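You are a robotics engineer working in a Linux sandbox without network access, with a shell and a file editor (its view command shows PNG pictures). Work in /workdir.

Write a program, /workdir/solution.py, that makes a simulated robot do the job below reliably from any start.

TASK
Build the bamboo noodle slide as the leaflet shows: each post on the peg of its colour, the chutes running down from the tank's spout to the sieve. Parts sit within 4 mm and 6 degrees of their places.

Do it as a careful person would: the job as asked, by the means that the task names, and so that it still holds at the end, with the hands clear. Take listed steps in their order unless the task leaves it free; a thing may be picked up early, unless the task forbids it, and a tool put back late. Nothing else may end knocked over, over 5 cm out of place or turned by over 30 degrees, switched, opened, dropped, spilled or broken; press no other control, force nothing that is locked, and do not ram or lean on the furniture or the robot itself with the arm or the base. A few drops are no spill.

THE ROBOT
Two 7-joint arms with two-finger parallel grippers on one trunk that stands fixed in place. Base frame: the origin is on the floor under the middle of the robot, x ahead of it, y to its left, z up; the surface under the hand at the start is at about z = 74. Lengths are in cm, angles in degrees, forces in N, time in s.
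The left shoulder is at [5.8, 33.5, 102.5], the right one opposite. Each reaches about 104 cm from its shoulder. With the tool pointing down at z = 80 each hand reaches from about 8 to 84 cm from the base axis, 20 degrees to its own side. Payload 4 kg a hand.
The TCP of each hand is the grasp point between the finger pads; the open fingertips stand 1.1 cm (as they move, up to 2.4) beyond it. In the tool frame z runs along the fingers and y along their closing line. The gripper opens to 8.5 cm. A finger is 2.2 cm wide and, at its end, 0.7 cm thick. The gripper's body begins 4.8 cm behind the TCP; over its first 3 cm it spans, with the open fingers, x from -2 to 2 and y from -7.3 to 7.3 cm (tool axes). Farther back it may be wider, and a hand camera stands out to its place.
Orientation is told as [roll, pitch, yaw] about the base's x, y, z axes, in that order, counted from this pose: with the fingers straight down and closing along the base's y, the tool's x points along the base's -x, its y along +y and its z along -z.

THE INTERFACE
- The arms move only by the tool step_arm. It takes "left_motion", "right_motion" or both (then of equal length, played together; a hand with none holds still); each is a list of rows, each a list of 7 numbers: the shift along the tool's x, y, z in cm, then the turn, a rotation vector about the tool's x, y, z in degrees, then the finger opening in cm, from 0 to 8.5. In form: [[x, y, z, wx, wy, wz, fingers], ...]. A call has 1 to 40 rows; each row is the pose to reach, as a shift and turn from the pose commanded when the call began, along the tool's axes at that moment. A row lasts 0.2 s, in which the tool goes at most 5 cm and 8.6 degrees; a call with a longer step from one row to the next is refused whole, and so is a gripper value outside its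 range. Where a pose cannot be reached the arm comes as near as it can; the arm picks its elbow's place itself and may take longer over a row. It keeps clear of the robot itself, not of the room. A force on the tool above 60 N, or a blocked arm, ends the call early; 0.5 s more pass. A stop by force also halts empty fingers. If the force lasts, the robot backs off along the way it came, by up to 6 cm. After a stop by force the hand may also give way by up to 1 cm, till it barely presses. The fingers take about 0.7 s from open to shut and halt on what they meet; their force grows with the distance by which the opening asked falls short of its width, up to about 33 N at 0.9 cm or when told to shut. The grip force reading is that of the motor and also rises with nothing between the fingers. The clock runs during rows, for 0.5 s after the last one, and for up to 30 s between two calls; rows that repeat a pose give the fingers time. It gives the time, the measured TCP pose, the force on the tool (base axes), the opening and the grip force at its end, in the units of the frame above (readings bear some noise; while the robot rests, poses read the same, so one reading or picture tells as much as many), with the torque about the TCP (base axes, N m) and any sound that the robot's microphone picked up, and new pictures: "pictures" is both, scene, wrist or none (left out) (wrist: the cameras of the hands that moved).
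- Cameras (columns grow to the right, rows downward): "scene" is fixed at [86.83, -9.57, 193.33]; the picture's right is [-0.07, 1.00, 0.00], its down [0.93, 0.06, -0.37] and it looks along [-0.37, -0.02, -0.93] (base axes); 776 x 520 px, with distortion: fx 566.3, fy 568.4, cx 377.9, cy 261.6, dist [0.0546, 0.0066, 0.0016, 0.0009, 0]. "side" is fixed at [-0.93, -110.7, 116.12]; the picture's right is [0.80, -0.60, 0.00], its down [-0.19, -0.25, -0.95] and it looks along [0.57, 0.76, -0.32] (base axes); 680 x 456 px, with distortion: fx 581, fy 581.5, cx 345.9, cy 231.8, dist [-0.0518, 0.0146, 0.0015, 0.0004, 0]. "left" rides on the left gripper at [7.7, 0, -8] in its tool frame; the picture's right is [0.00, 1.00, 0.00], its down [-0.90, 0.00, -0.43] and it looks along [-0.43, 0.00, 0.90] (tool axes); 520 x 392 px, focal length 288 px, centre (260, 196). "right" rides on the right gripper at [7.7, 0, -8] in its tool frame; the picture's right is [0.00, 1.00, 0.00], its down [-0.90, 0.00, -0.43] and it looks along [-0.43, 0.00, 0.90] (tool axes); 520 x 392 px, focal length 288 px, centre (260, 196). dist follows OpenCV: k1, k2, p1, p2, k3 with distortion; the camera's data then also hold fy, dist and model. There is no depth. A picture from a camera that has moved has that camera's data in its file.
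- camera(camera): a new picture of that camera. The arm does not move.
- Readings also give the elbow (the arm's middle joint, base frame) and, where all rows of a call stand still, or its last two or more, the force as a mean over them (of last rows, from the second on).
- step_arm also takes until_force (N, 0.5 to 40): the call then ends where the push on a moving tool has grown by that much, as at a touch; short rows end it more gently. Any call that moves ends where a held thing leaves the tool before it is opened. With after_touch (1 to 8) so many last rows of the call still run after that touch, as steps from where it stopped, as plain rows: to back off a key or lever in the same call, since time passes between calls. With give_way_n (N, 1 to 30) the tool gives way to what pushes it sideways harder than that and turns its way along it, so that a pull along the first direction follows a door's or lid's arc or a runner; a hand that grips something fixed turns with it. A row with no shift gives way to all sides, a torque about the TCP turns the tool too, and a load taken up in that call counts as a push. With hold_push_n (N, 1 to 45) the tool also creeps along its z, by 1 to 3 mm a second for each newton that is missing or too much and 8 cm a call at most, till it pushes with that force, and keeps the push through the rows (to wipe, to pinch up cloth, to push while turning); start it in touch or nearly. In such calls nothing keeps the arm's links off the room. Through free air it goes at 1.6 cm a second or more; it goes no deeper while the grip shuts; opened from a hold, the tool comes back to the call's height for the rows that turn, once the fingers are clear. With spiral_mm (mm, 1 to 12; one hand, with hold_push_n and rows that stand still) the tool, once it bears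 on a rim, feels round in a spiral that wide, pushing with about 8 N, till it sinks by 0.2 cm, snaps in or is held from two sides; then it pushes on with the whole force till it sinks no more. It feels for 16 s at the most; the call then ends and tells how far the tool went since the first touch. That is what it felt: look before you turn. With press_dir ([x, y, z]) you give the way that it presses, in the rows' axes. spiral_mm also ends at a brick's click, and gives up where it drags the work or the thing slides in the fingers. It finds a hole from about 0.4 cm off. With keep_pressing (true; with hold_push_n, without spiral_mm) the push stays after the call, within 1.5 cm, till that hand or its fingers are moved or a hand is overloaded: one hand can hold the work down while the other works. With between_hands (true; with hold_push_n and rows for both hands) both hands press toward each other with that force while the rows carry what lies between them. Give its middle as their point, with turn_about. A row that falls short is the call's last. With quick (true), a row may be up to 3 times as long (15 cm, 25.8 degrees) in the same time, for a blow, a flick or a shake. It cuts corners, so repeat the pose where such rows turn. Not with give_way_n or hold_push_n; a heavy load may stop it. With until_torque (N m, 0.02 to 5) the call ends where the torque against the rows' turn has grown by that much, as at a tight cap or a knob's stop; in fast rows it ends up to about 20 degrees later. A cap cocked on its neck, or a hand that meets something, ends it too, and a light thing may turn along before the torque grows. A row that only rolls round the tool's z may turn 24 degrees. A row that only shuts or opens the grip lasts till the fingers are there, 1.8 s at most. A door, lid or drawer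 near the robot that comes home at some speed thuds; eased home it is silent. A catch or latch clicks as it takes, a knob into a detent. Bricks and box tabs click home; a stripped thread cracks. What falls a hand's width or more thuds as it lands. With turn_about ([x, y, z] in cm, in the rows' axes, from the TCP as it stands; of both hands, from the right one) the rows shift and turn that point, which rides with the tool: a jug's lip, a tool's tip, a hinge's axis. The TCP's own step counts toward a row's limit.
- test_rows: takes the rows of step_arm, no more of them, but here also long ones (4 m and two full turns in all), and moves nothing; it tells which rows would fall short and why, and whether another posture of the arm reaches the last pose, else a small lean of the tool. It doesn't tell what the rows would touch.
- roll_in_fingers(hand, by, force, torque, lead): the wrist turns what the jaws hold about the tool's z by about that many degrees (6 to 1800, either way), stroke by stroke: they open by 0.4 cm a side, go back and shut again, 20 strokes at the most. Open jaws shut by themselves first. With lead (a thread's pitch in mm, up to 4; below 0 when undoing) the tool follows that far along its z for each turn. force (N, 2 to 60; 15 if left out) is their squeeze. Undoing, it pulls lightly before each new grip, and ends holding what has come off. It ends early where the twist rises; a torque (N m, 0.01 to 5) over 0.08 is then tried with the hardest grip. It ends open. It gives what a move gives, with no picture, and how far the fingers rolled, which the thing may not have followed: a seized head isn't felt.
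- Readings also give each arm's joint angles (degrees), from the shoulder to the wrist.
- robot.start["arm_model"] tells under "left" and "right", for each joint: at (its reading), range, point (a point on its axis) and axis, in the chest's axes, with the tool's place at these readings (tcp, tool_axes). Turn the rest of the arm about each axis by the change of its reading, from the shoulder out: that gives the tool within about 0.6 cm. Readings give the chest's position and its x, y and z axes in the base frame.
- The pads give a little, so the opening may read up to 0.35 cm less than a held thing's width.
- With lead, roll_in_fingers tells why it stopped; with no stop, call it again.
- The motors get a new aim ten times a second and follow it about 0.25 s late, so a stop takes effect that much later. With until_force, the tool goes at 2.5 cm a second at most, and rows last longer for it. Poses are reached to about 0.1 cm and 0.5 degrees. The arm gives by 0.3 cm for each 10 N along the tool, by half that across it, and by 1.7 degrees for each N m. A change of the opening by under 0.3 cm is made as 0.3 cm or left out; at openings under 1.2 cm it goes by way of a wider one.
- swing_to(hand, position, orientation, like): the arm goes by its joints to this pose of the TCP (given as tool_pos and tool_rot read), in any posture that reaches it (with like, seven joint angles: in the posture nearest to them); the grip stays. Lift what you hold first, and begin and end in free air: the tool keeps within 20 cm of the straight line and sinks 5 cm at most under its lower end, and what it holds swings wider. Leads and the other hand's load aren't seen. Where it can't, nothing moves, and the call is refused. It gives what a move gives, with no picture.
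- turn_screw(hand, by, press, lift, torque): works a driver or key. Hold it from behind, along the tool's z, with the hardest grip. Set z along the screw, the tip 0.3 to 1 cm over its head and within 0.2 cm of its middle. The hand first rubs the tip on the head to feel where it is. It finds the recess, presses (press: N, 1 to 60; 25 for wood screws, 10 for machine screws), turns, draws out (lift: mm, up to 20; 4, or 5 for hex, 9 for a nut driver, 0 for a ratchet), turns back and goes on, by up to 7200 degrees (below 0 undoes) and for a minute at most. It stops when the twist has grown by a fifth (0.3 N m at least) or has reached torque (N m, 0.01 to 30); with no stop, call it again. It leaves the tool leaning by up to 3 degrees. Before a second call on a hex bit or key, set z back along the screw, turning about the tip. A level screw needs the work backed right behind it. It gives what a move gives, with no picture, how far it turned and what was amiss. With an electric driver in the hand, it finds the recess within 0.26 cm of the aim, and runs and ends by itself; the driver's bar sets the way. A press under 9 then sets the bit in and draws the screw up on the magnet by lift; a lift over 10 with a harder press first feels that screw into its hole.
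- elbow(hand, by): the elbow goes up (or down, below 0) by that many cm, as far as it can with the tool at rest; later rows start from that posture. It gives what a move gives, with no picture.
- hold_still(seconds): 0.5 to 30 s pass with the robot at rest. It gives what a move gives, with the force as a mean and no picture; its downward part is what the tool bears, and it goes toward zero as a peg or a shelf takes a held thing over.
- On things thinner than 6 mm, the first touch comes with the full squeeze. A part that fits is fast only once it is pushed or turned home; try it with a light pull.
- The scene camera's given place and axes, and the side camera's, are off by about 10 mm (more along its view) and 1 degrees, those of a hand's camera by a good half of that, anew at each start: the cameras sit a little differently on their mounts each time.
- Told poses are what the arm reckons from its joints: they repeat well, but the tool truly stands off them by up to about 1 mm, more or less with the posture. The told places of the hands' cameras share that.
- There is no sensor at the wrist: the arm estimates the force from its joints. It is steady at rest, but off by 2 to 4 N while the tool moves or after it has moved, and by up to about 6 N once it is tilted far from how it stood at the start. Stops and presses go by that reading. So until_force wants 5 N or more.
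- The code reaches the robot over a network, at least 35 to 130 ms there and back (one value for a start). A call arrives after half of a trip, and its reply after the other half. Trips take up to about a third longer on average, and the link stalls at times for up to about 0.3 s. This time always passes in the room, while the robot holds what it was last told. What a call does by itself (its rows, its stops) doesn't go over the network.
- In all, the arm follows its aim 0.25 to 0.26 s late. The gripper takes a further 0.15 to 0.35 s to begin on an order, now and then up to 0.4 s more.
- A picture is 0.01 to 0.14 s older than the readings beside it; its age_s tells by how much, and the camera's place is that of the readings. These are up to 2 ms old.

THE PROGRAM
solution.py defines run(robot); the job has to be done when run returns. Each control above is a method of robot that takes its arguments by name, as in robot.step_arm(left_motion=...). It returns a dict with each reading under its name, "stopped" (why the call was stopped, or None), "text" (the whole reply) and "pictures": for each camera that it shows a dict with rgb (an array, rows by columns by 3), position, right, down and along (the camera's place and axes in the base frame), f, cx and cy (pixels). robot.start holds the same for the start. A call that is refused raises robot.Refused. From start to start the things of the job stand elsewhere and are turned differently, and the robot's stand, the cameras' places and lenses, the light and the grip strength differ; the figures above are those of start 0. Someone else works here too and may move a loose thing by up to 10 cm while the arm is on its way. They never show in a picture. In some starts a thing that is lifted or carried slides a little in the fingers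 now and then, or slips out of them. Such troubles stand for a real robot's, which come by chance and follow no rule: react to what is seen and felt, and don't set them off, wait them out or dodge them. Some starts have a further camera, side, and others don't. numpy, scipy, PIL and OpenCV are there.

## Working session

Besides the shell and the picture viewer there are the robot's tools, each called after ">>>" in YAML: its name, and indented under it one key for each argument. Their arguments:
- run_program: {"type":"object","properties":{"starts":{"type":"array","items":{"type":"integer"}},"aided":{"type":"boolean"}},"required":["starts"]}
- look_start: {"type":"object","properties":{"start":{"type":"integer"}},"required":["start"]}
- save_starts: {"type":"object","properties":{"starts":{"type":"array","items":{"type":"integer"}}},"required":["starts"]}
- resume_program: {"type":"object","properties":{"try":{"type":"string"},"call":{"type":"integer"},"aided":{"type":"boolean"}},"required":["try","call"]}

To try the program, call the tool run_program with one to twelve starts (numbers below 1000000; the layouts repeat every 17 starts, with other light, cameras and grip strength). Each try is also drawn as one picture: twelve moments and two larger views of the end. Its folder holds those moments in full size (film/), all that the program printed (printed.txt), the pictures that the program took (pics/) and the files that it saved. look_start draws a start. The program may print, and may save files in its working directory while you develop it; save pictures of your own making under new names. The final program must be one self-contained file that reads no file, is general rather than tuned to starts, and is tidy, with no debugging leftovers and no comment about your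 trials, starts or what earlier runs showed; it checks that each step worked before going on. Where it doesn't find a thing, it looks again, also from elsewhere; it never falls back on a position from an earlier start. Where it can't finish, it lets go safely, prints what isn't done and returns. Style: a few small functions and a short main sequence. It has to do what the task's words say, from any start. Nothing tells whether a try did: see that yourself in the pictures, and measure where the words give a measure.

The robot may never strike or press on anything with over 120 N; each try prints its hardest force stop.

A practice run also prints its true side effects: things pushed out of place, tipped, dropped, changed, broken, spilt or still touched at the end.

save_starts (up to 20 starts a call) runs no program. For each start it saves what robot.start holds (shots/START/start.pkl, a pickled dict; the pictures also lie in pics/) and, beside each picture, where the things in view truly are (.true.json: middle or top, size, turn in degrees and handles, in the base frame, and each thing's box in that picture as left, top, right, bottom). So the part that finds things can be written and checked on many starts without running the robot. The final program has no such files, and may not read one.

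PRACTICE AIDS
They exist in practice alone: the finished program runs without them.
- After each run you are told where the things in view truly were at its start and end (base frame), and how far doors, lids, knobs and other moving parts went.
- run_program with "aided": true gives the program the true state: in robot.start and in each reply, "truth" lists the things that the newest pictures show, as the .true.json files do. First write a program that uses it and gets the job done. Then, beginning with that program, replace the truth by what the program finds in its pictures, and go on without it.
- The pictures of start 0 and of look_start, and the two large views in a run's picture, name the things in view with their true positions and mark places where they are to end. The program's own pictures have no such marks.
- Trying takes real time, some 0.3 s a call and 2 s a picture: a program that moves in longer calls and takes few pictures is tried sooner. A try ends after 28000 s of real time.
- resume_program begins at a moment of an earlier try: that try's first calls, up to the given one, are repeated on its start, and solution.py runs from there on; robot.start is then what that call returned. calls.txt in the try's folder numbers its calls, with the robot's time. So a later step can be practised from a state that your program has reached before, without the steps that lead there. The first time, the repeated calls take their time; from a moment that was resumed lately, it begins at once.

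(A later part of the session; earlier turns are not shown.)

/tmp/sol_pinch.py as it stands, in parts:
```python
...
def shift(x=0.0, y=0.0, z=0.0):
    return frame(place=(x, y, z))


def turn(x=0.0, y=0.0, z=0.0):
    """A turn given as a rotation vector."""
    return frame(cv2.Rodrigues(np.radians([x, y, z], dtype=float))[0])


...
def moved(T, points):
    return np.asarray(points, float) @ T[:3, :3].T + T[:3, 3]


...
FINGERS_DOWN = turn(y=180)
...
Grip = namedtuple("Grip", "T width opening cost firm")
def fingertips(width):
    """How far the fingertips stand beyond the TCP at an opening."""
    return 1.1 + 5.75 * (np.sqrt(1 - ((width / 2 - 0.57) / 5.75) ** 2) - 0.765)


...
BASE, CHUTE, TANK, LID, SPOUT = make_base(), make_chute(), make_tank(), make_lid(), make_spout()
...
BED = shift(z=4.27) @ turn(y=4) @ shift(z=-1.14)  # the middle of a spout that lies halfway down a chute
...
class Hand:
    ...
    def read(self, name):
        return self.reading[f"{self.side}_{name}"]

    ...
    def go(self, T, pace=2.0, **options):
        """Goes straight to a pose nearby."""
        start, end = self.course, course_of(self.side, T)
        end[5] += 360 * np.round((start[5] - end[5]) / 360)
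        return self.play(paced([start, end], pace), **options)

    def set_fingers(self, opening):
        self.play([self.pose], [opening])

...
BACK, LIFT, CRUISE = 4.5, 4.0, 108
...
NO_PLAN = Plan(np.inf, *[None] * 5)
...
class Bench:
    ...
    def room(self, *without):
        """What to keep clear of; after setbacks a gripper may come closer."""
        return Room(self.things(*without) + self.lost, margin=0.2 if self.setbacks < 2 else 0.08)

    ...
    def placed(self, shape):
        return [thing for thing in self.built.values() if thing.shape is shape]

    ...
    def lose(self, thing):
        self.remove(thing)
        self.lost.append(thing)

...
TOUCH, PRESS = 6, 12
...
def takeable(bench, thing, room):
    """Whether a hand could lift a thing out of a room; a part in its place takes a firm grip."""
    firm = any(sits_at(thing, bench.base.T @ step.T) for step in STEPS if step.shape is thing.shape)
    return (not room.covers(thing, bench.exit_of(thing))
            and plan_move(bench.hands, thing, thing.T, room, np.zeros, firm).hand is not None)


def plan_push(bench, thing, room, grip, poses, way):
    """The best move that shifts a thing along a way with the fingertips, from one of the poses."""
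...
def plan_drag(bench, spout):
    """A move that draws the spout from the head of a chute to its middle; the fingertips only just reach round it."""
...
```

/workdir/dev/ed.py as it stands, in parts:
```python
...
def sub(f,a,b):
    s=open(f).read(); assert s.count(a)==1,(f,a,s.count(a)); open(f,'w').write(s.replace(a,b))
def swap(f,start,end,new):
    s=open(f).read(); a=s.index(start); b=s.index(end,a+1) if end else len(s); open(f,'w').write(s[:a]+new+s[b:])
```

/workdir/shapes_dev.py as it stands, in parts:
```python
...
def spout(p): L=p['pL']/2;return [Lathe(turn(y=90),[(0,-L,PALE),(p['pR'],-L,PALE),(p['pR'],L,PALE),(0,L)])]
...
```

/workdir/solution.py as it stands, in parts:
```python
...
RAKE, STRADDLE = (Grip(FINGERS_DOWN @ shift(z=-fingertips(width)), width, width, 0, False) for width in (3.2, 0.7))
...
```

```bash
cd /workdir && cat src/h_task.py
```

```text
# ---------------------------------------------------------------- handling

TOUCH, PRESS = 6, 12
SLIPS = [shift(z=down) @ turn(y=swivel) for down in (0, 1.2) for swivel in (0, -18, 18)]
HOPS = [(0, 0), (0, 0), *[(0.19, yaw) for yaw in (90, 270, 30, 210, 150, 330)]]


def reach(bench, plan):
    """Brings the open fingers to a thing after a last look at it; tells why they stopped early, if they did."""
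    hand, thing = plan.hand, plan.thing
    make_way(bench, hand)
    travel(bench, hand, plan.pick @ shift(z=-BACK), plan.grip.opening)
    view, others = hand.look(), bench.things(thing)
    guesses = [thing.T @ other @ inv(thing.T) for other in (SAME, *thing.shape.lookalikes)]
    change, match = track([thing], [view], others, (0.2, 0.2, 0.05, 1, 1, 1.5), (0.7, 0.7, 0.2, 4, 4, 6), guesses)
    seen = settled(as_coloured(thing.after(change), [view], others), others)
    snap("measure", view, [seen], others, round(match, 2), gap(thing.T, seen.T))  # DEV
    grasp, thing.T = seen.T @ inv(thing.T) @ plan.pick, seen.T
    shifted = norm(grasp[:3, 3] - plan.pick[:3, 3]) > 0.8 or norm(turn_of(inv(grasp) @ plan.pick)) > 7
    if match < (THERE if shifted else GONE):
        bench.lose(thing)
    recheck(bench, [view], bench.loose)
    if bench.lost or shifted:
        raise Trouble("things have moved")
    hand.grip = plan.grip
    return hand.play(np.array([grasp @ shift(z=z) for z in np.linspace(-BACK, 0, 10)]), until_force=8)


def pick(bench, plan):
    """Takes hold of a thing, draws it out of where it is and lifts it."""
    hand, thing, stop = plan.hand, plan.thing, reach(bench, plan)
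    if not stop:
        hand.set_fingers(max(plan.grip.width - 1.2, 0))
    note("grasp", stop, hand.read("gripper_width"), plan.grip.width, hand.read("grip_force"), gap(hand.pose, plan.pick))  # DEV
    if stop or not hand.holds:
        let_go(hand)
        bench.lose(thing)
        raise Trouble(f"the fingers missed the {thing.shape.name}")
    bench.remove(thing)
    hand.load = Thing(thing.shape, inv(hand.pose) @ thing.T)
    stuck = bench.on_base(thing) and hand.go(shift(*2 * bench.exit_of(thing)) @ hand.pose, 0.6)
    if stuck or hand.go(shift(z=LIFT) @ hand.pose, 1.5):
        raise Trouble(f"the {thing.shape.name} did not lift")


def push(bench, plan):
    """Shifts a lying thing a little way with the fingertips; where it ends has to be seen."""
    hand = plan.hand
    reach(bench, plan)
    note("roll", hand.reading["stopped"], gap(hand.pose, plan.pick), hand.read("contact_force"))  # DEV
    hand.go(plan.place @ inv(plan.pick) @ hand.pose, 0.3, until_force=PRESS)
    note("rolled", hand.reading["stopped"], gap(hand.pose, plan.place), hand.read("contact_force"), hand.read("gripper_width"))  # DEV
    hand.go(shift(z=LIFT) @ hand.pose, 0.3)
    bench.lose(plan.thing)


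def let_go(hand):
    """Opens the fingers a little and draws them back."""
    hand.set_fingers(hand.grip.opening)
    hand.load = None
    hand.go(hand.pose @ shift(z=-BACK), 1.2)


def measure_load(bench, hand, view):
    """Corrects how the load lies in the fingers, in which it may have slid or swivelled."""
    guesses = [hand.pose @ slip @ inv(hand.pose) for slip in SLIPS]
    roll = 2 if hand.load.shape is CHUTE else 0.4
    change, match = track([hand.carried], [view], bench.things(), (0.1, 0.15, 0.08, roll, 1.2, 0.6),
                          (0.6, 0.15, 0.6, 2.5, 8, 2), guesses, hand.pose)
    thing = hand.carried.after(change)
    snap("load", view, [thing], bench.things(), round(match, 2), gap(SAME, inv(hand.pose) @ thing.T @ inv(hand.load.T)), hand.read("gripper_width"))  # DEV
    if match < GONE or not hand.holds:
        raise Trouble(f"the {thing.shape.name} is not in the fingers as it should be")
    hand.load.T = inv(hand.pose) @ thing.T


def measure_site(bench, step, view):
    """Corrects the base with all that is built on it, and then each part that is to carry the step's part."""
    site, load = [bench.base, *bench.built.values()], view.hand.carried
    axes = shift(*bench.goal(step)[:3, 3])
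    change, match = track(site, [view], bench.things(*site) + [load], FLAT * 0.2, FLAT * 1.2, axes=axes)
    snap("site", view, [Thing(t.shape, change @ t.T) for t in site], bench.things(*site) + [load], round(match, 2), gap(axes, change @ axes))  # DEV
    if match < (GONE + THERE) / 2:
        bench.lost.append(bench.base)
        raise Trouble("the base is not where it was")
    bench.move_base(change)
    for thing in [bench.built[k] for k in dict(step.anchors)]:
        others = bench.things(thing) + [load]
        fitted, match = refit(thing, [view], others, FLAT * (0.1, 0.1, 1, 1, 1, 2), thing.T)
        snap("support", view, [fitted], others, round(match, 2), gap(thing.T, fitted.T))  # DEV
        if match > THERE:
            thing.T = fitted.T
        elif match < GONE and shows([view], thing, others):
            bench.lose(thing)
            raise Trouble(f"the {thing.shape.name} is not where it was")


def placement(bench, hand, goal, per_degree=0.003):
    """A tool pose that has the load at a goal and the gripper clear of things; turning there has its cost."""
    poses = goal @ hand.load.shape.spins @ inv(hand.load.T)
    turning = np.array([norm((course_of(hand.side, T) - hand.course)[3:]) for T in poses])
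    room = Room(bench.things() + bench.lost, margin=0.06)
    pose = room.cheapest(hand.side, poses, strain(hand.side, poses) + per_degree * turning, hand.grip)[1]
    if pose is None:
        raise Trouble(f"the {hand.load.shape.name} cannot be placed in this grip")
    return pose


def peek(bench, hand, step, above):
    """A pose at or beside the one given that shows both the load's foot and the parts that are to carry it."""
    def open_to(T, points, blockers):
        eye, ahead = moved(T, CAMERA), moved(inv(T), points) - CAMERA
        inside = np.abs(np.degrees(np.arctan2(-ahead[:, 0], ahead[:, 2])) - CAMERA_SLANT) < 32
        return np.mean(inside & (cast(blockers, eye, unit(points - eye))[0] > norm(points - eye, axis=1)))

    def worth(T):
        load, gripper = Thing(hand.load.shape, T @ hand.load.T), Thing(gripper_of(hand.grip.width), T)
        shown = open_to(T, load.T[:3, 3] + square, bench.built.values()) / 2
        shown += sum(open_to(T, mark + square, [load, gripper]) / len(marks) for mark in marks)
        return shown - 0.02 * norm(T[:3, 3] - above[:3, 3])

    square = np.array([(x, y, 0.3) for x in (-1.2, 1.2) for y in (-1.2, 1.2)])
    marks = [moved(bench.built[k].T, point) for k, point in step.anchors]
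    room, boxes = bench.room(), gripper_boxes(hand.grip.width, hand.grip.width)
    poses = [shift(*turn(z=yaw)[:3, 0] * far) @ above for far in (2.5, 4.5, 6.5, 8) for yaw in range(0, 360, 30)]
    poses = [T for T in poses if slack(hand.side, T) > 6 and min(room.gaps(hand.side, T, boxes, hand.load)) > 1.3]
    return max([above, *poses], key=worth)


def lower_home(hand, place, depth):
    """Lowers the load till it bears, and presses if it catches; tells whether it is home and can be let go."""
    def short():
        return hand.pose[2, 3] - place[2, 3]

    stop = hand.go(shift(z=-0.5) @ place, 0.4, until_force=TOUCH)
    note("touch", bool(stop), round(short(), 2), hand.read("contact_force"), gap(place, hand.pose))  # DEV
    if 0.15 < short() < depth - 0.25:
        hand.play([hand.pose] * 4, hold_push_n=PRESS, press_dir=(-UP @ hand.pose[:3, :3]).tolist())
        note("press", round(short(), 2), hand.read("contact_force"), gap(place, hand.pose))  # DEV
    return -0.45 < short() < np.clip(depth - 0.3, 0.3, 0.7) and hand.holds


def on_both_posts(bench, hand, step):
    """Whether both legs of the held chute are home; if one has caught, the chute may settle between loose fingers."""
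    legs, shut = [moved(inv(step.T) @ STEPS[k].T, point) for k, point in step.anchors], hand.opening
    for openings in ((), (hand.grip.width + 0.4, shut)):
        for opening in openings:
            hand.set_fingers(opening)
        measure_load(bench, hand, hand.look())
        note("legs", (moved(hand.carried.T, legs) - moved(bench.goal(step), legs)).ravel())  # DEV
        if (moved(hand.carried.T, legs) - moved(bench.goal(step), legs))[:, 2].max() < 0.45:
            return True
    return False


def length_in_boss(view, spout, way):
    """How much of the spout's leading end the boss hides; copper is a much stronger colour than cane."""
    axis = spout.T[:3, 2] * np.sign(spout.T[:3, 2] @ way)
    spots = view.project(spout.centre + 0.55 * UP + np.arange(2.4, 0.3, -0.05)[:, None] * axis)[0]
    rgb = cv2.remap(view.rgb, spots[None].astype("f4"), None, cv2.INTER_LINEAR)[0]
    strength = 1 - rgb.min(1) / (rgb.max(1) + 1)
    return 0.2 + 0.05 * np.sum(strength > np.median(strength[-8:]) + 0.2)


def slide_home(hand, place, way, depth):
    """Slides the spout in; it starts a little high, as the boss rises when the tank gives way before it.

    After a longer push the hand eases back till the tank stands upright, so that it doesn't spring back when let go.
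    """
    for beyond, rise, short in ((0.1, 0.1, 0.22), (0.6, 0, 0.27), (0.9, -0.1, 0.37)):
        hand.go(shift(*beyond * way + rise * UP) @ place, 0.3, until_force=TOUCH)
        view = hand.look()
        inside = length_in_boss(view, hand.carried, way)
        snap("slide", view, [hand.carried], [], beyond, round(inside, 2), hand.read("contact_force"), gap(place, hand.pose))  # DEV
        if inside > depth - short:
            eased = min(inside - depth + 0.05, 0.1) if beyond > 0.1 else beyond
            return not hand.go(shift(*eased * way) @ place, 0.3) and hand.holds
        if inside < 0.35:
            break
    return False


def insert(bench, hand, step, hop):
    """Measures the load and its place and tries once to bring it home, off the aim by a hop (length and heading)."""
    way = bench.way(step)
    hover = shift(*-way * (step.depth + 1.2))
    travel(bench, hand, peek(bench, hand, step, shift(z=1.2) @ hover @ placement(bench, hand, bench.goal(step))))
    view = hand.look()
    measure_load(bench, hand, view)
    measure_site(bench, step, view)
    aside = hop[0] * turn(*way * hop[1])[:3, :3] @ hand.pose[:3, 1]
    place = shift(*aside) @ placement(bench, hand, bench.goal(step), per_degree=1)
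    travel(bench, hand, hover @ place)
    home = slide_home(hand, place, way, step.depth) if step.shape is SPOUT else lower_home(hand, place, step.depth)
    if home and (step.shape is not CHUTE or on_both_posts(bench, hand, step)):
        return True
    note("MISS", hop)  # DEV
    hand.go(hover @ place, 0.6)
    return False


def mount(bench, hand, index):
    """Puts the load in its place, lets go and checks that it sits there."""
    step, taken = STEPS[index], hand.load.T
    for hop in HOPS:
        if insert(bench, hand, step, hop):
            break
        slid = hand.load.T @ inv(taken)
        if hop is HOPS[-1] or norm(slid[:3, 3]) > 1 or norm(turn_of(slid)) > 12:
            raise Trouble(f"the {step.shape.name} does not go home in this grip")
    bench.built[index] = Thing(step.shape, bench.goal(step))
    let_go(hand)
    confirm(bench, index, [hand.look()], aside=0.3)


def lower_and_let_go(bench, hand, place):
    """Lowers the load toward a pose of the tool till it, or a fingertip, touches, and notes how it comes to lie."""
    hand.go(shift(z=-0.8) @ place, 0.4, until_force=TOUCH)
    note("down", gap(place, hand.pose))  # DEV
    thing = hand.carried
    let_go(hand)
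    bench.add(refit(thing, [hand.look()], bench.things(), (0.4, 0.4, 0.3, 4, 4, 3))[0])


def set_down(bench, hand, spot):
    """Carries the load to a free spot and leaves it there."""
    travel(bench, hand, shift(z=1.5) @ placement(bench, hand, shift(z=1) @ spot))
    with suppress(Trouble):
        measure_load(bench, hand, hand.look())
    if not hand.holds:
        raise Trouble(f"the {hand.load.shape.name} has slipped out")
    above = placement(bench, hand, shift(z=1) @ spot, per_degree=1)
    travel(bench, hand, above)
    lower_and_let_go(bench, hand, shift(z=-1) @ above)


def put_away(bench, hand):
    """Sets the load down on the first free spot that its grip allows: upright, lying, or else as it hangs."""
    shape, room = hand.load.shape, bench.room()
    for rest in (*shape.rests, shape.grounded(hand.carried.T)):
        for spot in free_spots(shape, rest, room, bench.area, hand.carried.centre)[:300]:
            poses = shift(z=1) @ spot @ shape.spins @ inv(hand.load.T)
            if room.cheapest(hand.side, poses, strain(hand.side, poses), hand.grip, 12)[1] is not None:
                return set_down(bench, hand, spot)
    raise Trouble(f"there is no room to set the {shape.name} down")


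# ---------------------------------------------------------------- the job

ATTEMPTS = 12


def plan_detour(bench, thing, rest, goal, room):
    """A move to a free spot from which the thing can go on to its goal, if it has one, or be raised further."""
    raised = [inv(rest) @ other for other in thing.shape.rests if other[2, 2] > rest[2, 2] + 0.1]
    best, best_spot = NO_PLAN, None
    spots = free_spots(thing.shape, rest, bench.room() if goal is None else room, bench.area, thing.centre)
    for count, spot in enumerate(spots[:600:5]):
        if count >= 40 and best.hand:
            break
        plan = plan_move(bench.hands, thing, spot, room, bench.whims, False, best.cost)
        cost = plan.cost + norm(spot[:3, 3] - thing.centre) / 12
        if cost < best.cost and goal is not None:
            onward = [(goal, True)] + [(spot @ change, False) for change in raised]
            cost += min(plan_move(bench.hands, Thing(thing.shape, spot), T, room, bench.whims, firm,
                                  best.cost - cost).cost for T, firm in onward)
        if cost < best.cost:
            best, best_spot = plan._replace(cost=cost - 1), spot
    return best, best_spot


def plan_best(bench, things, goal):
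    """The best move of one of the things: straight to the goal, if any, or to a spot if that is much easier."""
    rooms, best = {thing: bench.room(thing) for thing in things}, (np.inf, NO_PLAN, None)
    rooms = {thing: room for thing, room in rooms.items() if not room.covers(thing, bench.exit_of(thing))}
    for rest, extra in zip([None, *things[0].shape.rests], (0, 9, 30, 55, 80, 105)):
        for thing, room in rooms.items() if extra < best[0] else ():
            if rest is not None:
                plan, spot = plan_detour(bench, thing, rest, goal, room)
                best = min(best, (plan.cost + extra, plan, spot), key=itemgetter(0))
            elif goal is not None:
                plan = plan_move(bench.hands, thing, goal, room, bench.whims)
                best = min(best, (plan.cost + 4 * max(bench.setbacks - 2, 0), plan, None), key=itemgetter(0))
    return best[1:]


def takeable(bench, thing, room):
    """Whether a hand could lift a thing out of a room; a part in its place takes a firm grip."""
    firm = any(sits_at(thing, bench.base.T @ step.T) for step in STEPS if step.shape is thing.shape)
    return (not room.covers(thing, bench.exit_of(thing))
            and plan_move(bench.hands, thing, thing.T, room, np.zeros, firm).hand is not None)


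def plan_push(bench, thing, room, grip, poses, way):
    """The best move that shifts a thing along a way with the fingertips, from one of the poses."""
    plans = [NO_PLAN]
    for hand in bench.hands:
        costs = strain(hand.side, poses) + np.arange(len(poses)) / 4 + bench.whims(len(poses))
        costs += [room.crowding(hand.side, shift(*way) @ T, grip) for T in poses]
        cost, T = room.cheapest(hand.side, poses, costs, grip)
        plans += [] if T is None else [Plan(cost, hand, thing, grip, T, shift(*way) @ T)]
    return min(plans, key=itemgetter(0))


def plan_roll(bench, post):
    """A move that rolls a lying post away from what it lies against; a fingertip comes down just behind its top."""
    bare, plans = Room([bench.base, *bench.fixtures]), [NO_PLAN]
    lying = post.shape in POSTS.values() and abs(post.T[2, 2]) < 0.3
    for ahead in np.outer((1, -1), unit(np.cross(UP, post.T[:3, 2]))) if lying else ():
        if takeable(bench, post.after(shift(*1.5 * ahead)), bare):
            behind = frame(np.c_[np.cross(ahead, UP), ahead, UP], post.centre) @ shift(0, -0.7, 0.75)
            poses = np.array([behind @ shift(x) @ turn(x=-10) @ turn(y=tilt) @ shift(y=RAKE.width / 2) @ turn(z=flip)
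                              @ RAKE.T for x in (0, -1.5, 1.5) for tilt in (0, -25, 25) for flip in (0, 180)])
            plans.append(plan_push(bench, post, bench.room(post), RAKE, poses, 3 * ahead))
    return min(plans, key=itemgetter(0))


def plan_drag(bench, spout):
    """A move that draws the spout away from the head of a chute; the fingertips bear on it, less and less hard."""
    for chute in bench.placed(CHUTE) if spout.shape is SPOUT else ():
        bed = chute.T @ BED
        x, y, z = moved(inv(bed), spout.centre)
        if -9 < x < 0 and np.hypot(y, z) < 0.7 and not takeable(bench, spout, bench.room(spout)):
            poses = np.array([bed @ shift(x + down, y, 0.27) @ turn(z=flip) @ STRADDLE.T
                              for flip in (180, 0) for down in (0, 1, 2)])
            return plan_push(bench, spout, bench.room(spout, chute), STRADDLE, poses, bed[:3, :3] @ (4, 0, 0.12))
    return NO_PLAN


def first_to_go(bench, thing, stuck=()):
    """The thing itself if it can be taken, else the first that has to make way for it; None if that is no help."""
    others = [other for other in (*bench.built.values(), *bench.loose) if other not in (thing, *stuck)]
    if takeable(bench, thing, bench.room(thing)):
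        return thing
    if not takeable(bench, thing, bench.room(thing, *others)):
        return None
    for other in sorted(others, key=lambda other: (not bench.carries(other), -norm(other.centre - thing.centre))):
        rest = [each for each in others if each is not other]
        others = rest if takeable(bench, thing, bench.room(thing, *rest)) else others
    return first_to_go(bench, max(others, key=lambda other: other.centre[2]), (*stuck, thing))


def walled_in(bench, part):
    """The loose things that no hand could take any more once a part is built."""
    room, around = Room(bench.things(*bench.loose) + [part]), cKDTree(np.vstack([part.skin, bench.base.skin]))
    return [thing for thing in bench.loose
            if around.query(thing.skin)[0].min() < 10 and not takeable(bench, thing, room)]


def next_move(bench, step):
    """What to move next for a step, a part or what is in its way, and the spot for it if not its place."""
    part, strays = Thing(step.shape, bench.goal(step)), list(filter(bench.on_base, bench.loose))
    things = [thing for thing in bench.loose if thing.shape is step.shape]
    if not things:
        raise Trouble(f"no {step.shape.name} is to be seen")
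    plan, spot = plan_best(bench, [thing for thing in things if thing in strays] or things, part.T)
    for thing in dict.fromkeys([*strays, *(walled_in(bench, part) if plan.hand else things), part]):
        first, drag = thing if thing is plan.thing else first_to_go(bench, thing), plan_drag(bench, thing)
        if drag.hand:
            return drag, None
        if not first or first not in (part, plan.thing):
            aside = plan_best(bench, [first], None) if first else (plan_roll(bench, thing), None)
            if aside[0].hand:
                return aside
    if not plan.hand:
        plan, spot = plan_best(bench, things, part.T)
    if plan.hand:
        return plan, spot
    for thing in things:
        bench.lose(thing)
    raise Trouble(f"the {step.shape.name} cannot be reached")


def empty_hands(bench):
    """Sets down what is still held after some trouble; a load that is gone counts as lost below the hand."""
    for hand in bench.hands:
        if hand.load and hand.holds:
            put_away(bench, hand)
        elif hand.load:
            bench.lose(Thing(hand.load.shape, shift(*hand.carried.centre[:2], TABLE_TOP) @ hand.load.shape.rests[0]))
            hand.load = None


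def advance(bench):
    """Makes one move toward the first step of the leaflet that isn't done."""
    if not bench.surveyed:
        survey(bench, scatter=bench.setbacks)
    empty_hands(bench)
    look_for_missing(bench)
    checkpoint(bench, bench.to_do()[0] if bench.to_do() else 18)  # DEV
    for index in bench.to_do()[:1]:
        plan, spot = next_move(bench, STEPS[index])
        note("plan", index, plan.hand.side, round(plan.cost, 1), desc(plan.thing), course_of(plan.hand.side, plan.pick), course_of(plan.hand.side, plan.place), spot is not None)  # DEV
        if plan.grip is RAKE or plan.grip is STRADDLE:
            return push(bench, plan)
        pick(bench, plan)
        if spot is None:
            mount(bench, plan.hand, index)
        else:
            set_down(bench, plan.hand, spot)


def inspect(bench):
    """Looks at the finished slide from all round; a part that sits right vouches for those that carry it."""
    views, site = overview(bench), [bench.base, *bench.built.values()]
    bench.move_base(fit(site, views, bench.things(*site), FLAT * 0.3)[0])
    for index, thing in list(bench.built.items()):
        if not bench.carries(thing):
            confirm(bench, index, views)


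def build(bench, refused):
    """Works through the leaflet, and tries each step again when something goes wrong."""
    attempts = Counter()
    while bench.to_do():
        index = bench.to_do()[0]
        if attempts[index] == ATTEMPTS:
            raise Trouble(f"the {STEPS[index].shape.name} could not be put in its place")
        try:
            advance(bench)
            bench.setbacks = 0
            if not bench.to_do():
                inspect(bench)
        except (Trouble, refused) as trouble:
            note("TROUBLE", index, trouble)  # DEV
            print(f"Trying again: {trouble}.")
            bench.setbacks += 1
        attempts[index] += 1


def unload(bench, hand):
    """Sets down what a hand holds right below it."""
    if hand.load:
        lower_and_let_go(bench, hand, shift(z=-bench.room().height(hand.carried.skin)) @ hand.pose)


def withdraw(bench, refused):
    """Sets down whatever is held and takes both hands away."""
    for action in (empty_hands, *(partial(last, hand=hand) for last in (unload, park) for hand in bench.hands)):
        try:
            action(bench)
        except (Trouble, refused) as trouble:
            print(f"While withdrawing: {trouble}.")


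def run(robot):
    bench = Bench(robot)
    try:
        build(bench, robot.Refused)
    except (Trouble, robot.Refused) as trouble:
        print(f"Stopped: {trouble}.")
    withdraw(bench, robot.Refused)
    left = ", ".join(STEPS[index].shape.name for index in bench.to_do())
    print(f"Not in place: {left}." if left else "The slide is built.")
```

```bash
cd /workdir && ls /tmp/sol_pinch.py /tmp/src_040; grep -n "STRADDLE\|RAKE" src/*.py; echo; grep -n "def push" -A16 /tmp/sol_pinch.py; grep -n "def plan_drag" -A14 /tmp/sol_pinch.py; grep -n "^RAKE\|STRADDLE\|PINCH" /tmp/sol_pinch.py
```

```text
/tmp/sol_pinch.py

/tmp/src_040:
a_geometry.py
b_parts.py
c_sight.py
d_arm.py
e_bench.py
f_plan.py
g_look.py
h_task.py
src/b_parts.py:33:RAKE, STRADDLE = (Grip(FINGERS_DOWN @ shift(z=-fingertips(width)), width, width, 0, False) for width in (3.2, 0.7))
src/h_task.py:314:            poses = np.array([behind @ shift(x) @ turn(x=-10) @ turn(y=tilt) @ shift(y=RAKE.width / 2) @ turn(z=flip)
src/h_task.py:315:                              @ RAKE.T for x in (0, -1.5, 1.5) for tilt in (0, -25, 25) for flip in (0, 180)])
src/h_task.py:316:            plans.append(plan_push(bench, post, bench.room(post), RAKE, poses, 3 * ahead))
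src/h_task.py:326:            poses = np.array([bed @ shift(x + down, y, 0.27) @ turn(z=flip) @ STRADDLE.T
src/h_task.py:328:            return plan_push(bench, spout, bench.room(spout, chute), STRADDLE, poses, bed[:3, :3] @ (4, 0, 0.12))
src/h_task.py:396:        if plan.grip is RAKE or plan.grip is STRADDLE:

1619:def push(bench, plan):
1620-    """Shifts a lying thing a little way with the fingertips; where it ends has to be seen."""
1621-    hand = plan.hand
1622-    reach(bench, plan)
1623-    note("roll", hand.reading["stopped"], gap(hand.pose, plan.pick), hand.read("contact_force"))  # DEV
1624-    hand.set_fingers(plan.grip.width)
1625-    note("pinch", hand.read("gripper_width"), hand.read("contact_force"))  # DEV
1626-    hand.go(plan.place @ inv(plan.pick) @ hand.pose, 0.3, until_force=PRESS)
1627-    note("rolled", hand.reading["stopped"], gap(hand.pose, plan.place), hand.read("contact_force"), hand.read("gripper_width"))  # DEV
1628-    hand.set_fingers(plan.grip.opening)
1629-    hand.go(shift(z=LIFT) @ hand.pose, 0.6)
1630-    bench.lose(plan.thing)
1631-
1632-
1633-def let_go(hand):
1634-    """Opens the fingers a little and draws them back."""
1635-    hand.set_fingers(hand.grip.opening)
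1890:def plan_drag(bench, spout):
1891-    """A move that draws the spout from the head of a chute to its middle; the fingertips only just reach round it."""
1892-    for chute in bench.placed(CHUTE) if spout.shape is SPOUT else ():
1893-        bed = chute.T @ BED
1894-        x, y, z = moved(inv(bed), spout.centre)
1895-        if -9 < x < -1 and np.hypot(y, z) < 0.7 and not takeable(bench, spout, bench.room(spout)):
1896-            poses = np.array([bed @ shift(x + down, y, 0.1) @ turn(z=flip) @ PINCH.T
1897-                              for flip in (180, 0) for down in (1, 0, 2)])
1898-            return plan_push(bench, spout, bench.room(spout, chute), PINCH, poses, bed[:3, :3] @ (1 - x, 0, 0.3))
1899-    return NO_PLAN
1900-
1901-
1902-def first_to_go(bench, thing, stuck=()):
1903-    """The thing itself if it can be taken, else the first that has to make way for it; None if that is no help."""
1904-    others = [other for other in (*bench.built.values(), *bench.loose) if other not in (thing, *stuck)]
258:RAKE = Grip(FINGERS_DOWN @ shift(z=-fingertips(3.2)), 3.2, 3.2, 0, False)
259:PINCH = Grip(FINGERS_DOWN @ shift(z=-fingertips(1.2)), 0.6, 1.5, 0, False)
1896:            poses = np.array([bed @ shift(x + down, y, 0.1) @ turn(z=flip) @ PINCH.T
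1898:            return plan_push(bench, spout, bench.room(spout, chute), PINCH, poses, bed[:3, :3] @ (1 - x, 0, 0.3))
1966:        if plan.grip is RAKE or plan.grip is PINCH:
```

```bash
cd /workdir && cat src/b_parts.py
```

```text
# ---------------------------------------------------------------- the kit

TABLE_TOP, BASE_TOP, TRAY_TOP = 74.0, 1.6, 0.8
FINGERS_DOWN = turn(y=180)
SPINS = [turn(z=a) for a in range(0, 360, 15)]
PEGS = {RED: [(9.08, -9.08), (-1.92, -9.08)], YELLOW: [(10.5, 6.43), (10.5, -4.57)],
        BLUE: [(-5.02, 8.24), (5.98, 8.24)], WHITE: [(-12.23, 10.84), (-12.23, 5.64)]}
POST_HEIGHTS = {RED: 4.0, YELLOW: 7.8, BLUE: 11.6, WHITE: 15.0}
CUP_RINGS, TUB_RING = [(-3.82, 0.63), (3.98, -0.37)], (-9.23, -7.57)
SPOUT_HEIGHT = 3.42

Grip = namedtuple("Grip", "T width opening cost firm")


def fingertips(width):
    """How far the fingertips stand beyond the TCP at an opening."""
    return 1.1 + 5.75 * (np.sqrt(1 - ((width / 2 - 0.57) / 5.75) ** 2) - 0.765)


def grips(contact, width, bites, tilts=(0, 15, 30, 45, 60), flips=(0,), gap=0.9, cost=0.0, firm=True):
    """Tool poses that close along the y of a contact frame, from above it or tilted about that y.

    A bite is how far the fingertips reach past the contact. Grips that aren't firm serve only to set a part down.
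    """
    return [Grip(contact @ turn(y=tilt) @ turn(z=flip) @ FINGERS_DOWN @ shift(z=bite - fingertips(width)), width,
                 min(width + 2 * gap * share, 8.5), cost + rank + (tilt / 25) ** 2 + 3 * (1 - share), firm)
            for (rank, bite), tilt, flip, share
            in itertools.product(enumerate(bites), sorted({*tilts, *-np.array(tilts)}), flips, (1, 0.5))]


RAKE, STRADDLE = (Grip(FINGERS_DOWN @ shift(z=-fingertips(width)), width, width, 0, False) for width in (3.2, 0.7))


def make_base():
    solids = [Box(shift(z=BASE_TOP / 2), (31.45, 26.25, BASE_TOP), BOARD)]
    for paint, places in PEGS.items():
        for place in places:
            T = shift(*place, BASE_TOP + 0.01)
            solids.append(Lathe(T, [(1.8, 0, paint), (1.25, 0)]))
            solids.append(Lathe(T, [(0.6, 0, PALE), (0.6, 1.55, PALE), (0.44, 1.8, PALE + FACE), (0, 1.8)]))
    for place, r in [(CUP_RINGS[0], 2.5), (CUP_RINGS[1], 2.5), (TUB_RING, 4.99)]:
        profile = [(r + 0.34, 0, BROWN), (r + 0.34, 0.27, BROWN), (r, 0.27, BROWN), (r, 0)]
        solids.append(Lathe(shift(*place, BASE_TOP), profile))
    return Shape("base", solids, step=0.5)


def make_post(name, band):
    h = POST_HEIGHTS[band]
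    profile = [(0, 1.9, BLACK), (0.68, 1.9, BLACK), (0.68, 0, GREEN), (1.19, 0, GREEN), (1.19, 0.5, band),
               (1.24, 0.5, band), (1.24, 1.7, band), (1.19, 1.7, GREEN), (1.19, h, PALE), (0.6, h, PALE + FACE),
               (0.6, h + 0.76, PALE + FACE), (0.45, h + 1, PALE), (0, h + 1)]
    high = grips(shift(z=max(h - 1.8, 2.6)), 2.38, (1.7, 0.8))
    low = [grip for z in 1.9 + (h - 2) * spaced(h - 2, 3) for grip in
           grips(shift(z=z), 2.38, (0.3,), (30, 45, 60), cost=3)]
    lying = [grip for z in h * spaced(h, 1.4) for grip in
             grips(shift(z=z) @ turn(y=90), 2.38, (0.7, 0.3), (0, 25), (0, 180), cost=abs(z / h - 0.5) * 6, firm=False)]
    cornered = [grip for z in h * spaced(h, 2.8) for grip in
                grips(shift(z=z) @ turn(y=90), 2.3, (0.05,), (0,), (0, 180), gap=0.4,
                      cost=9 + abs(z / h - 0.5) * 12, firm=False)]
    return Shape(name, [Lathe(SAME, profile)], [(0, 0), (0, 90)], SPINS, high + low + lying + cornered)


def make_chute():
    axis = frame([(1, 0, 0), (0, 1, 0), (-0.07, 0, 1)], (0, 0, 4.27))  # sheared: it slopes, but its ends are plumb
    pipe = [(0, -9.5, PALE), (2.1, -9.5, GREEN), (2.1, 9.5, PALE), (1.74, 9.5, PALE + FACE),
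            (1.74, -9.1, PALE + FACE), (0, -9.1)]
    solids = [Lathe(axis @ turn(y=90), pipe, half=True), Box(axis @ shift(x=-9.3), (0.4, 3.48, 0.01), PALE)]
    solids += [Box(axis @ shift(y=y), (19, 0.36, 0.01), PALE) for y in (-1.92, 1.92)]
    for x, h in ((-5.5, 2.8), (5.5, 2.05)):
        profile = [(0, 1.3, BLACK), (0.68, 1.3, BLACK), (0.68, 0, GREEN), (1.23, 0, GREEN), (1.23, h, GREEN), (0, h)]
        solids.append(Lathe(shift(x), profile))
    across = [grip for flip in (0, 180) for x, cost in ((-1.6, 0), (-4, 1.5), (4, 3))
              for grip in grips(turn(z=flip) @ shift(x, 0, 4.1), 4.16, (1.5,), (0, 15, 30, 45), gap=0.8, cost=cost)]
    end = grips(shift(-9.3, 0, 4.92) @ turn(z=90), 0.4, (0.8,), (0, 35, 42), (0, 180), cost=3, firm=False)
    legs = [grip for (x, z), roll in itertools.product(((-5.5, 0.8), (5.5, 0.1)), (79, -79, 130, -130)) for grip in
            grips(shift(x, 0, z) @ turn(x=roll) @ turn(z=90), 2.46, (0.6,), (0,), (0, 180), cost=3, firm=False)]
    return Shape("chute", solids, [(0, 0), (79, 0), (-79, 0), (180, 0)], grips=across + end + legs,
                 lookalikes=[turn(z=180), *(shift(x) for x in (-4.5, -2, 2, 4.5))])


def make_tank():
    body = [(0, 1.8, GREEN), (2.87, 1.8, GREEN), (2.87, 8, PALE), (2.44, 8, PALE + FACE), (2.44, 2.6, PALE + FACE),
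            (0, 2.6)]
    boss = [(0.98, 2.6, COPPER), (0.98, 4.5, COPPER), (0.64, 4.5, BLACK), (0.64, 2.9, BLACK), (0, 2.9)]
    solids = [Lathe(SAME, body), Lathe(shift(z=SPOUT_HEIGHT) @ turn(y=90), boss),
              Box(shift(z=1.62), (2.4, 7.6, 0.36), PALE)]
    solids += [Lathe(shift(y=y), [(0, 0, GREEN), (1.26, 0, GREEN), (1.26, 1.5)]) for y in (-2.6, 2.6)]
    round_about = [grip for spin in SPINS for grip in grips(spin @ shift(z=6.3), 5.78, (1.3, 0.3), (0, 20, 35, 50))]
    toppled = [grip for spin in SPINS for tilt, z in ((85, 5.3), (135, 3.2)) for grip in
               grips(spin @ shift(z=z) @ turn(y=tilt), 5.78, (0.8,), (0,), (0, 180), firm=False)]
    return Shape("tank", solids, [(0, 0), (0, -83), (78, 0), (-78, 0), (180, 0)], grips=round_about + toppled,
                 lookalikes=[turn(z=a) for a in (30, -30, 60, -60, 90, 180)])


def make_lid():
    profile = [(0, 0, PALE), (2.3, 0, PALE), (2.3, 0.6, PALE), (2.9, 0.6, PALE), (2.9, 1.1, PALE), (0.89, 1.1, BROWN),
               (0.89, 2.58, BROWN), (0, 2.58)]
    knob = grips(shift(z=2.1), 1.78, (0.65, 0.3), (0, 15, 30))
    disc = grips(shift(z=0.85), 5.8, (0.4, 0.1), (0, 15, 30, 45), cost=4)
    toppled = [grip for tilt in (90, 160) for grip in
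               grips(shift(z=0.85) @ turn(y=tilt), 5.8, (0.4, 0), (0,), (0, 180), firm=False)]
    return Shape("lid", [Lathe(SAME, profile)], [(0, 0), (0, 38), (0, 145), (0, 180)], SPINS, knob + disc + toppled)


def make_spout():
    profile = [(0, -1, BLACK), (0.38, -1, BLACK), (0.38, -2.6, PALE), (0.48, -2.6, PALE), (0.6, -2.42, PALE),
               (0.6, 2.42, PALE), (0.48, 2.6, PALE), (0.38, 2.6, BLACK), (0.38, 1, BLACK), (0, 1)]
    spins = [spin @ end for spin in SPINS[::2] for end in (SAME, turn(y=180))]
    near_end = [grip for tilt, bites in ((0, (0.38, 0.25)), (15, (0.12,)))
                for grip in grips(shift(z=1.2) @ turn(y=90), 1.2, bites, (tilt,))]
    lengthwise = [grip for aside, cost in ((0, 3), (-0.85, 6), (0.85, 6)) for grip in
                  grips(shift(y=aside) @ turn(y=90) @ turn(z=90), 5.2, (0.25, -0.1), (0, 15), cost=cost, firm=False)]
    return Shape("spout", [Lathe(SAME, profile)], [(0, 90)], spins, near_end + lengthwise,
                 lookalikes=[shift(z=z) for z in (-2, 2)])


def make_cup():
    profile = [(0, 0, WHITE), (2.26, 0, CHINA), (2.82, 4.55, WHITE), (2.49, 4.55, CHINA), (1.98, 0.5, CHINA), (0, 0.5)]
    outside = grips(shift(z=3.6), 5.56, (1.2, 0.3))
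    wall = grips(shift(0, 2.6, 4.1) @ turn(x=-7), 0.35, (1.2,), (0, 15), (0, 180), gap=0.6, cost=4)
    toppled = [grip for tilt in (83, 132) for grip in
               grips(shift(z=2.2) @ turn(y=tilt), 5.3, (0.6,), (0,), (0, 180), firm=False)]
    return Shape("cup", [Lathe(SAME, profile)], [(0, 0), (0, 83), (0, 180)], SPINS, outside + wall + toppled)


def make_tub():
    profile = [(0, 0, WOOD), (4.66, 0, WOOD + FACE), (5.01, 4.1, WOOD), (4.38, 4.1, WOOD + FACE), (4.1, 0.7, WOOD),
               (0, 0.7)]
    wall = grips(shift(0, 4.55, 3.1) @ turn(x=-4.7), 0.93, (1.4,), (0, 15, 30), (0, 180))
    return Shape("tub", [Lathe(SAME, profile)], [(0, 0), (180, 0)], SPINS, wall)


def make_sieve():
    profile = [(0, 0, WOOD), (3.1, 0, WOOD), (4.1, 2.38, PALE), (4.78, 2.38, PALE), (4.78, 3.13, PALE),
               (3.84, 3.13, WOOD), (2.8, 0.4, WOOD), (0, 0.4)]
    flange = grips(shift(0, 4.28, 2.8), 1.05, (0.17,), (0, 15), (0, 180), gap=0.7)
    return Shape("sieve", [Lathe(SAME, profile)], [(0, 0), (180, 0)], SPINS, flange)


def make_tray(name, size, studs=()):
    solids = [Box(shift(z=TRAY_TOP / 2), (*size, TRAY_TOP), BROWN)]
    solids += [Box(shift(x, y, TRAY_TOP + h / 2), (long, wide, h), BROWN) for x, y, long, wide, h in studs]
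    return Shape(name, solids, step=0.5)


def make_gripper(width):
    """The fingers and palm as their own camera sees them, a little enlarged."""
    def link(a, b, thick, wide):
        a, b = np.array(a), np.array(b)
        return shift(0, *(a + b) / 2) @ turn(x=-heading((b - a)[::-1])), (wide, thick, norm(b - a) + thick * 0.6)

    y, tip = width / 2, fingertips(width)
    bend = np.arccos((y - 0.57) / 5.75) - np.radians(56.8)
    finger = [(shift(0, y + 0.7, tip - 1.8), (2.6, 1.6, 4.0)), (shift(0, y + 1.55, tip - 4.8), (3.3, 3.2, 2.4)),
              link((1.32, -7.75), (y + 0.75, tip - 4.45), 1.6, 4.2),
              link((y + 2.4, tip - 5.1), (3.06 + 3.17 * np.cos(bend), -8.35 + 3.17 * np.sin(bend)), 1.7, 3.1)]
    boxes = [Box(side @ T, size, BLACK) for T, size in finger for side in (SAME, turn(z=180))]
    return Shape("gripper", boxes + [Box(shift(z=-7.7), (4.3, 7.8, 6.2), BLACK)], step=4)


BASE, CHUTE, TANK, LID, SPOUT = make_base(), make_chute(), make_tank(), make_lid(), make_spout()
CUP, TUB, SIEVE = make_cup(), make_tub(), make_sieve()
POSTS = {band: make_post(f"{name} post", band)
         for name, band in (("white", WHITE), ("blue", BLUE), ("yellow", YELLOW), ("red", RED))}
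STUDS = [(x, y, 0.8, 0.8, 1.1) for x in (5, 11.8) for y in (-9.3, -3.1, 3.1, 9.3)]
TRAYS = [make_tray("post tray", (30, 25), STUDS + [(-11.9, y, 2.5, 0.5, 0.8) for y in (5.3, 8.9)]),
         make_tray("chute tray", (30, 26))]
BED = shift(z=4.27) @ turn(y=4) @ shift(z=-1.14)  # the middle of a spout that lies halfway down a chute
IN_SIEVE = [shift(z=1) @ turn(z=yaw) @ turn(y=90) for yaw in range(0, 180, 15)]  # how the spout may lie there
PAGE = turn(y=30)
LEAFLET = Shape("leaflet", [Box(PAGE @ shift(0.1, 0, 15.6), (0.2, 42, 30), WHITE)], step=0.7)

# A step puts a shape at a pose on the base. It goes in along a way for a depth; its anchors are the points of
# earlier steps' parts that carry it, and it follows them by a share of their offset.
Step = namedtuple("Step", "shape T depth anchors way share", defaults=((), -UP, 1))


def leaflet_steps():
    """The steps in the leaflet's order."""
    def add(*fields):
        steps.append(Step(*fields))
        return len(steps) - 1

    def stand(band):
        return [(add(POSTS[band], shift(*peg, BASE_TOP), 1.8), (0, 0, POST_HEIGHTS[band] + 0.8)) for peg in PEGS[band]]

    def bridge(shape, band, tops, yaw):
        T = shift(*np.mean(PEGS[band], axis=0), BASE_TOP + POST_HEIGHTS[band]) @ turn(z=yaw)
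        return add(shape, T, 1.0, tops)

    steps = []
    tub = add(TUB, shift(*TUB_RING, BASE_TOP), 0.3)
    for ring in CUP_RINGS:
        add(CUP, shift(*ring, BASE_TOP), 0.3)
    add(SIEVE, steps[tub].T @ shift(z=1.78), 2.4, [(tub, (0, 0, 4.1))], -UP, 0.5)
    red, yellow = stand(RED), stand(YELLOW)
    bridge(CHUTE, RED, red, 180)
    bridge(CHUTE, YELLOW, yellow, -90)
    blue, white = stand(BLUE), stand(WHITE)
    bridge(CHUTE, BLUE, blue, 0)
    tank = bridge(TANK, WHITE, white, 0)
    add(LID, steps[tank].T @ shift(z=7.4), 0.6, [(tank, (0, 0, 8))])
    add(SPOUT, steps[tank].T @ shift(5.6, 0, SPOUT_HEIGHT) @ turn(y=90), 1.5,
        [(tank, (x, 0, SPOUT_HEIGHT)) for x in (3, 4.5)], (-1, 0, 0))
    return steps


STEPS = leaflet_steps()
```

```bash
cd /workdir && cat > /tmp/e1.py <<'EOF'
exec(open('dev/ed.py').read())
sub(B, '''RAKE, STRADDLE = (Grip(FINGERS_DOWN @ shift(z=-fingertips(width)), width, width, 0, False) for width in (3.2, 0.7))
''', '''RAKE = Grip(FINGERS_DOWN @ shift(z=-fingertips(3.2)), 3.2, 3.2, 0, False)
PINCH = Grip(FINGERS_DOWN @ shift(z=-fingertips(1.2)), 0.6, 1.5, 0, False)
''')
sub(H, '''    hand.go(plan.place @ inv(plan.pick) @ hand.pose, 0.3, until_force=PRESS)
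''', '''    hand.set_fingers(plan.grip.width)
    hand.go(plan.place @ inv(plan.pick) @ hand.pose, 0.3, until_force=PRESS)
''')
sub(H, '''    hand.go(shift(z=LIFT) @ hand.pose, 0.3)
    bench.lose(plan.thing)
''', '''    hand.set_fingers(plan.grip.opening)
    hand.go(shift(z=LIFT) @ hand.pose, 0.6)
    bench.lose(plan.thing)
''')
swap(H, 'def plan_drag', 'def first_to_go', '''def plan_drag(bench, spout):
    """A move that draws the spout from the head of a chute to its middle; the fingertips only just reach round it."""
    for chute in bench.placed(CHUTE) if spout.shape is SPOUT else ():
        bed = chute.T @ BED
        x, y, z = moved(inv(bed), spout.centre)
        if -9 < x < -1 and np.hypot(y, z) < 0.7 and not takeable(bench, spout, bench.room(spout)):
            poses = np.array([bed @ shift(x + down, y, 0.1) @ turn(z=flip) @ PINCH.T
                              for flip in (180, 0) for down in (1, 0, 2)])
            return plan_push(bench, spout, bench.room(spout, chute), PINCH, poses, bed[:3, :3] @ (1 - x, 0, 0.3))
    return NO_PLAN


''')
sub(H, 'plan.grip is STRADDLE', 'plan.grip is PINCH')
EOF
python /tmp/e1.py; cat dev/ed.py; sh dev/mk.sh; grep -n "def plan_drag" -A16 solution.py; grep -n "def set_fingers" -A12 src/d_arm.py; diff <(cat src/*.py) /tmp/sol_pinch.py | head -60
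```

```text
A,B,C,D,E,F,G,H=['src/'+n for n in 'a_geometry.py b_parts.py c_sight.py d_arm.py e_bench.py f_plan.py g_look.py h_task.py'.split()]
def sub(f,a,b):
    s=open(f).read(); assert s.count(a)==1,(f,a,s.count(a)); open(f,'w').write(s.replace(a,b))
def swap(f,start,end,new):
    s=open(f).read(); a=s.index(start); b=s.index(end,a+1) if end else len(s); open(f,'w').write(s[:a]+new+s[b:])
2092 solution.py
1893:def plan_drag(bench, spout):
1894-    """A move that draws the spout from the head of a chute to its middle; the fingertips only just reach round it."""
1895-    for chute in bench.placed(CHUTE) if spout.shape is SPOUT else ():
1896-        bed = chute.T @ BED
1897-        x, y, z = moved(inv(bed), spout.centre)
1898-        if -9 < x < -1 and np.hypot(y, z) < 0.7 and not takeable(bench, spout, bench.room(spout)):
1899-            poses = np.array([bed @ shift(x + down, y, 0.1) @ turn(z=flip) @ PINCH.T
1900-                              for flip in (180, 0) for down in (1, 0, 2)])
1901-            return plan_push(bench, spout, bench.room(spout, chute), PINCH, poses, bed[:3, :3] @ (1 - x, 0, 0.3))
1902-    return NO_PLAN
1903-
1904-
1905-def first_to_go(bench, thing, stuck=()):
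1906-    """The thing itself if it can be taken, else the first that has to make way for it; None if that is no help."""
1907-    others = [other for other in (*bench.built.values(), *bench.loose) if other not in (thing, *stuck)]
1908-    if takeable(bench, thing, bench.room(thing)):
1909-        return thing
123:    def set_fingers(self, opening):
124-        self.play([self.pose], [opening])
125-
126-    def raise_elbow(self):
127-        """Brings the elbow back up if it has swung aside."""
128-        if norm(posture(self.side, self.pose[None])[2][0] - self.read("elbow")) > 11:
129-            self.reading = self.robot.elbow(hand=self.side, by=30)
130-
131-    def untwist(self):
132-        """Swings the arm into its usual posture; the tool needs free air around it."""
133-        usual = posture(self.side, self.pose[None])[0][0]
134-        self.reading = self.robot.swing_to(hand=self.side, position=list(self.read("tool_pos")),
135-                                           orientation=list(self.read("tool_rot")), like=usual.tolist())
1624a1625
>     note("pinch", hand.read("gripper_width"), hand.read("contact_force"))  # DEV
1741,1744c1742
<     """Slides the spout in; it starts a little high, as the boss rises when the tank gives way before it.
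< 
<     After a longer push the hand eases back till the tank stands upright, so that it doesn't spring back when let go.
<     """
---
>     """Slides the spout in; it starts a little high, as the boss rises when the tank gives way before it."""
1751,1752c1749
<             eased = min(inside - depth + 0.05, 0.1) if beyond > 0.1 else beyond
<             return not hand.go(shift(*eased * way) @ place, 0.3) and hand.holds
---
>             return not hand.go(shift(*0.1 * way) @ place, 0.3) and hand.holds
2029a2027,2128
> 
> 
> import pickle, time, traceback, os
> np.set_printoptions(precision=2, suppress=True, linewidth=250)
> LOG = dict(f=None, n=0, t=0, calls=0, truth=None, snaps=[])
> SH = {x.name: x for x in [BASE, LEAFLET, *KIT, *TRAYS]}
> def note(*a):
>     if LOG['f'] is None: LOG['f'] = open('log.txt', 'w')
>     a = [np.round(np.array(x, float), 2) if isinstance(x, (list, np.ndarray)) else x for x in a]
>     print(f"[{LOG['calls']} {LOG['t']:.0f}s]", *[str(x).replace('\n', ' ') for x in a], file=LOG['f'], flush=True)
> def desc(t):
>     return f'{t.shape.name} {t.centre.round(2)} yaw {heading(t.T[:3,0]):.1f} tilt {angle(t.T[:3,2],UP):.1f}'
> def gap(A, B):
>     return np.r_[B[:3, 3] - A[:3, 3], turn_of(B @ inv(A))].round(2)
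> def truth_near(t):
>     tr = LOG['truth']; tr = tr['things'] if isinstance(tr, dict) else tr
>     if not tr: return ''
>     b = min(tr, key=lambda x: norm(np.array(x['centre']) - t.centre))
>     return f"true {b['centre']} {b['yaw']} {b['tilt']}" if norm(np.array(b['centre']) - t.centre) < 3 else ''
> def snap(name, v, things, others, *a):
>     LOG['n'] += 1
>     note(name, f"#{LOG['n']}", *a, desc(things[0]), truth_near(things[0]))
>     LOG['snaps'].append(dict(n=LOG['n'], name=name, png=cv2.imencode('.png', v.raw)[1] if not LOG['snaps'] or LOG.get('v') is not v else None, told=v.told, mount=v.hand.mount, grey=v.hand.grey,
>         side=v.hand.side, pose=v.gripper.T, width=v.hand.read('gripper_width'), things=[(t.shape.name, t.T) for t in things], others=[(t.shape.name, t.T) for t in others], truth=LOG['truth']))
>     LOG['v'] = v
> class Proxy:
>     def __init__(s, r): s.r = r; s.start = r.start; s.Refused = r.Refused; s.f = open('replies.txt', 'w')
>     def __getattr__(s, name):
>         def call(**k):
>             LOG['calls'] += 1
>             o = getattr(s.r, name)(**k)
>             LOG['t'] = o.get('time_s', LOG['t'])
>             if name == 'camera': LOG['truth'] = o.get('truth')
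>             print(LOG['calls'], name, {a: (len(b), np.round(b[-1], 2).tolist()) if a.endswith('motion') else b for a, b in k.items()}, o['text'].replace('\n', ' | ')[:1500] if name != 'camera' else '', file=s.f, flush=True)
>             if LOG['calls'] > MAXCALLS: raise SystemExit
>             return o
>         return call
> MAXCALLS = 900
> RESUME = None
> def dump(t): return None if t is None else (t.shape.name, t.T)
> def undump(d): return None if d is None else Thing(SH[d[0]], d[1])
> real_survey = survey
> STATES = {}
> def checkpoint(bench, index):
>     if RESUME and len(RESUME) > 2 and index > RESUME[2]: raise SystemExit
```

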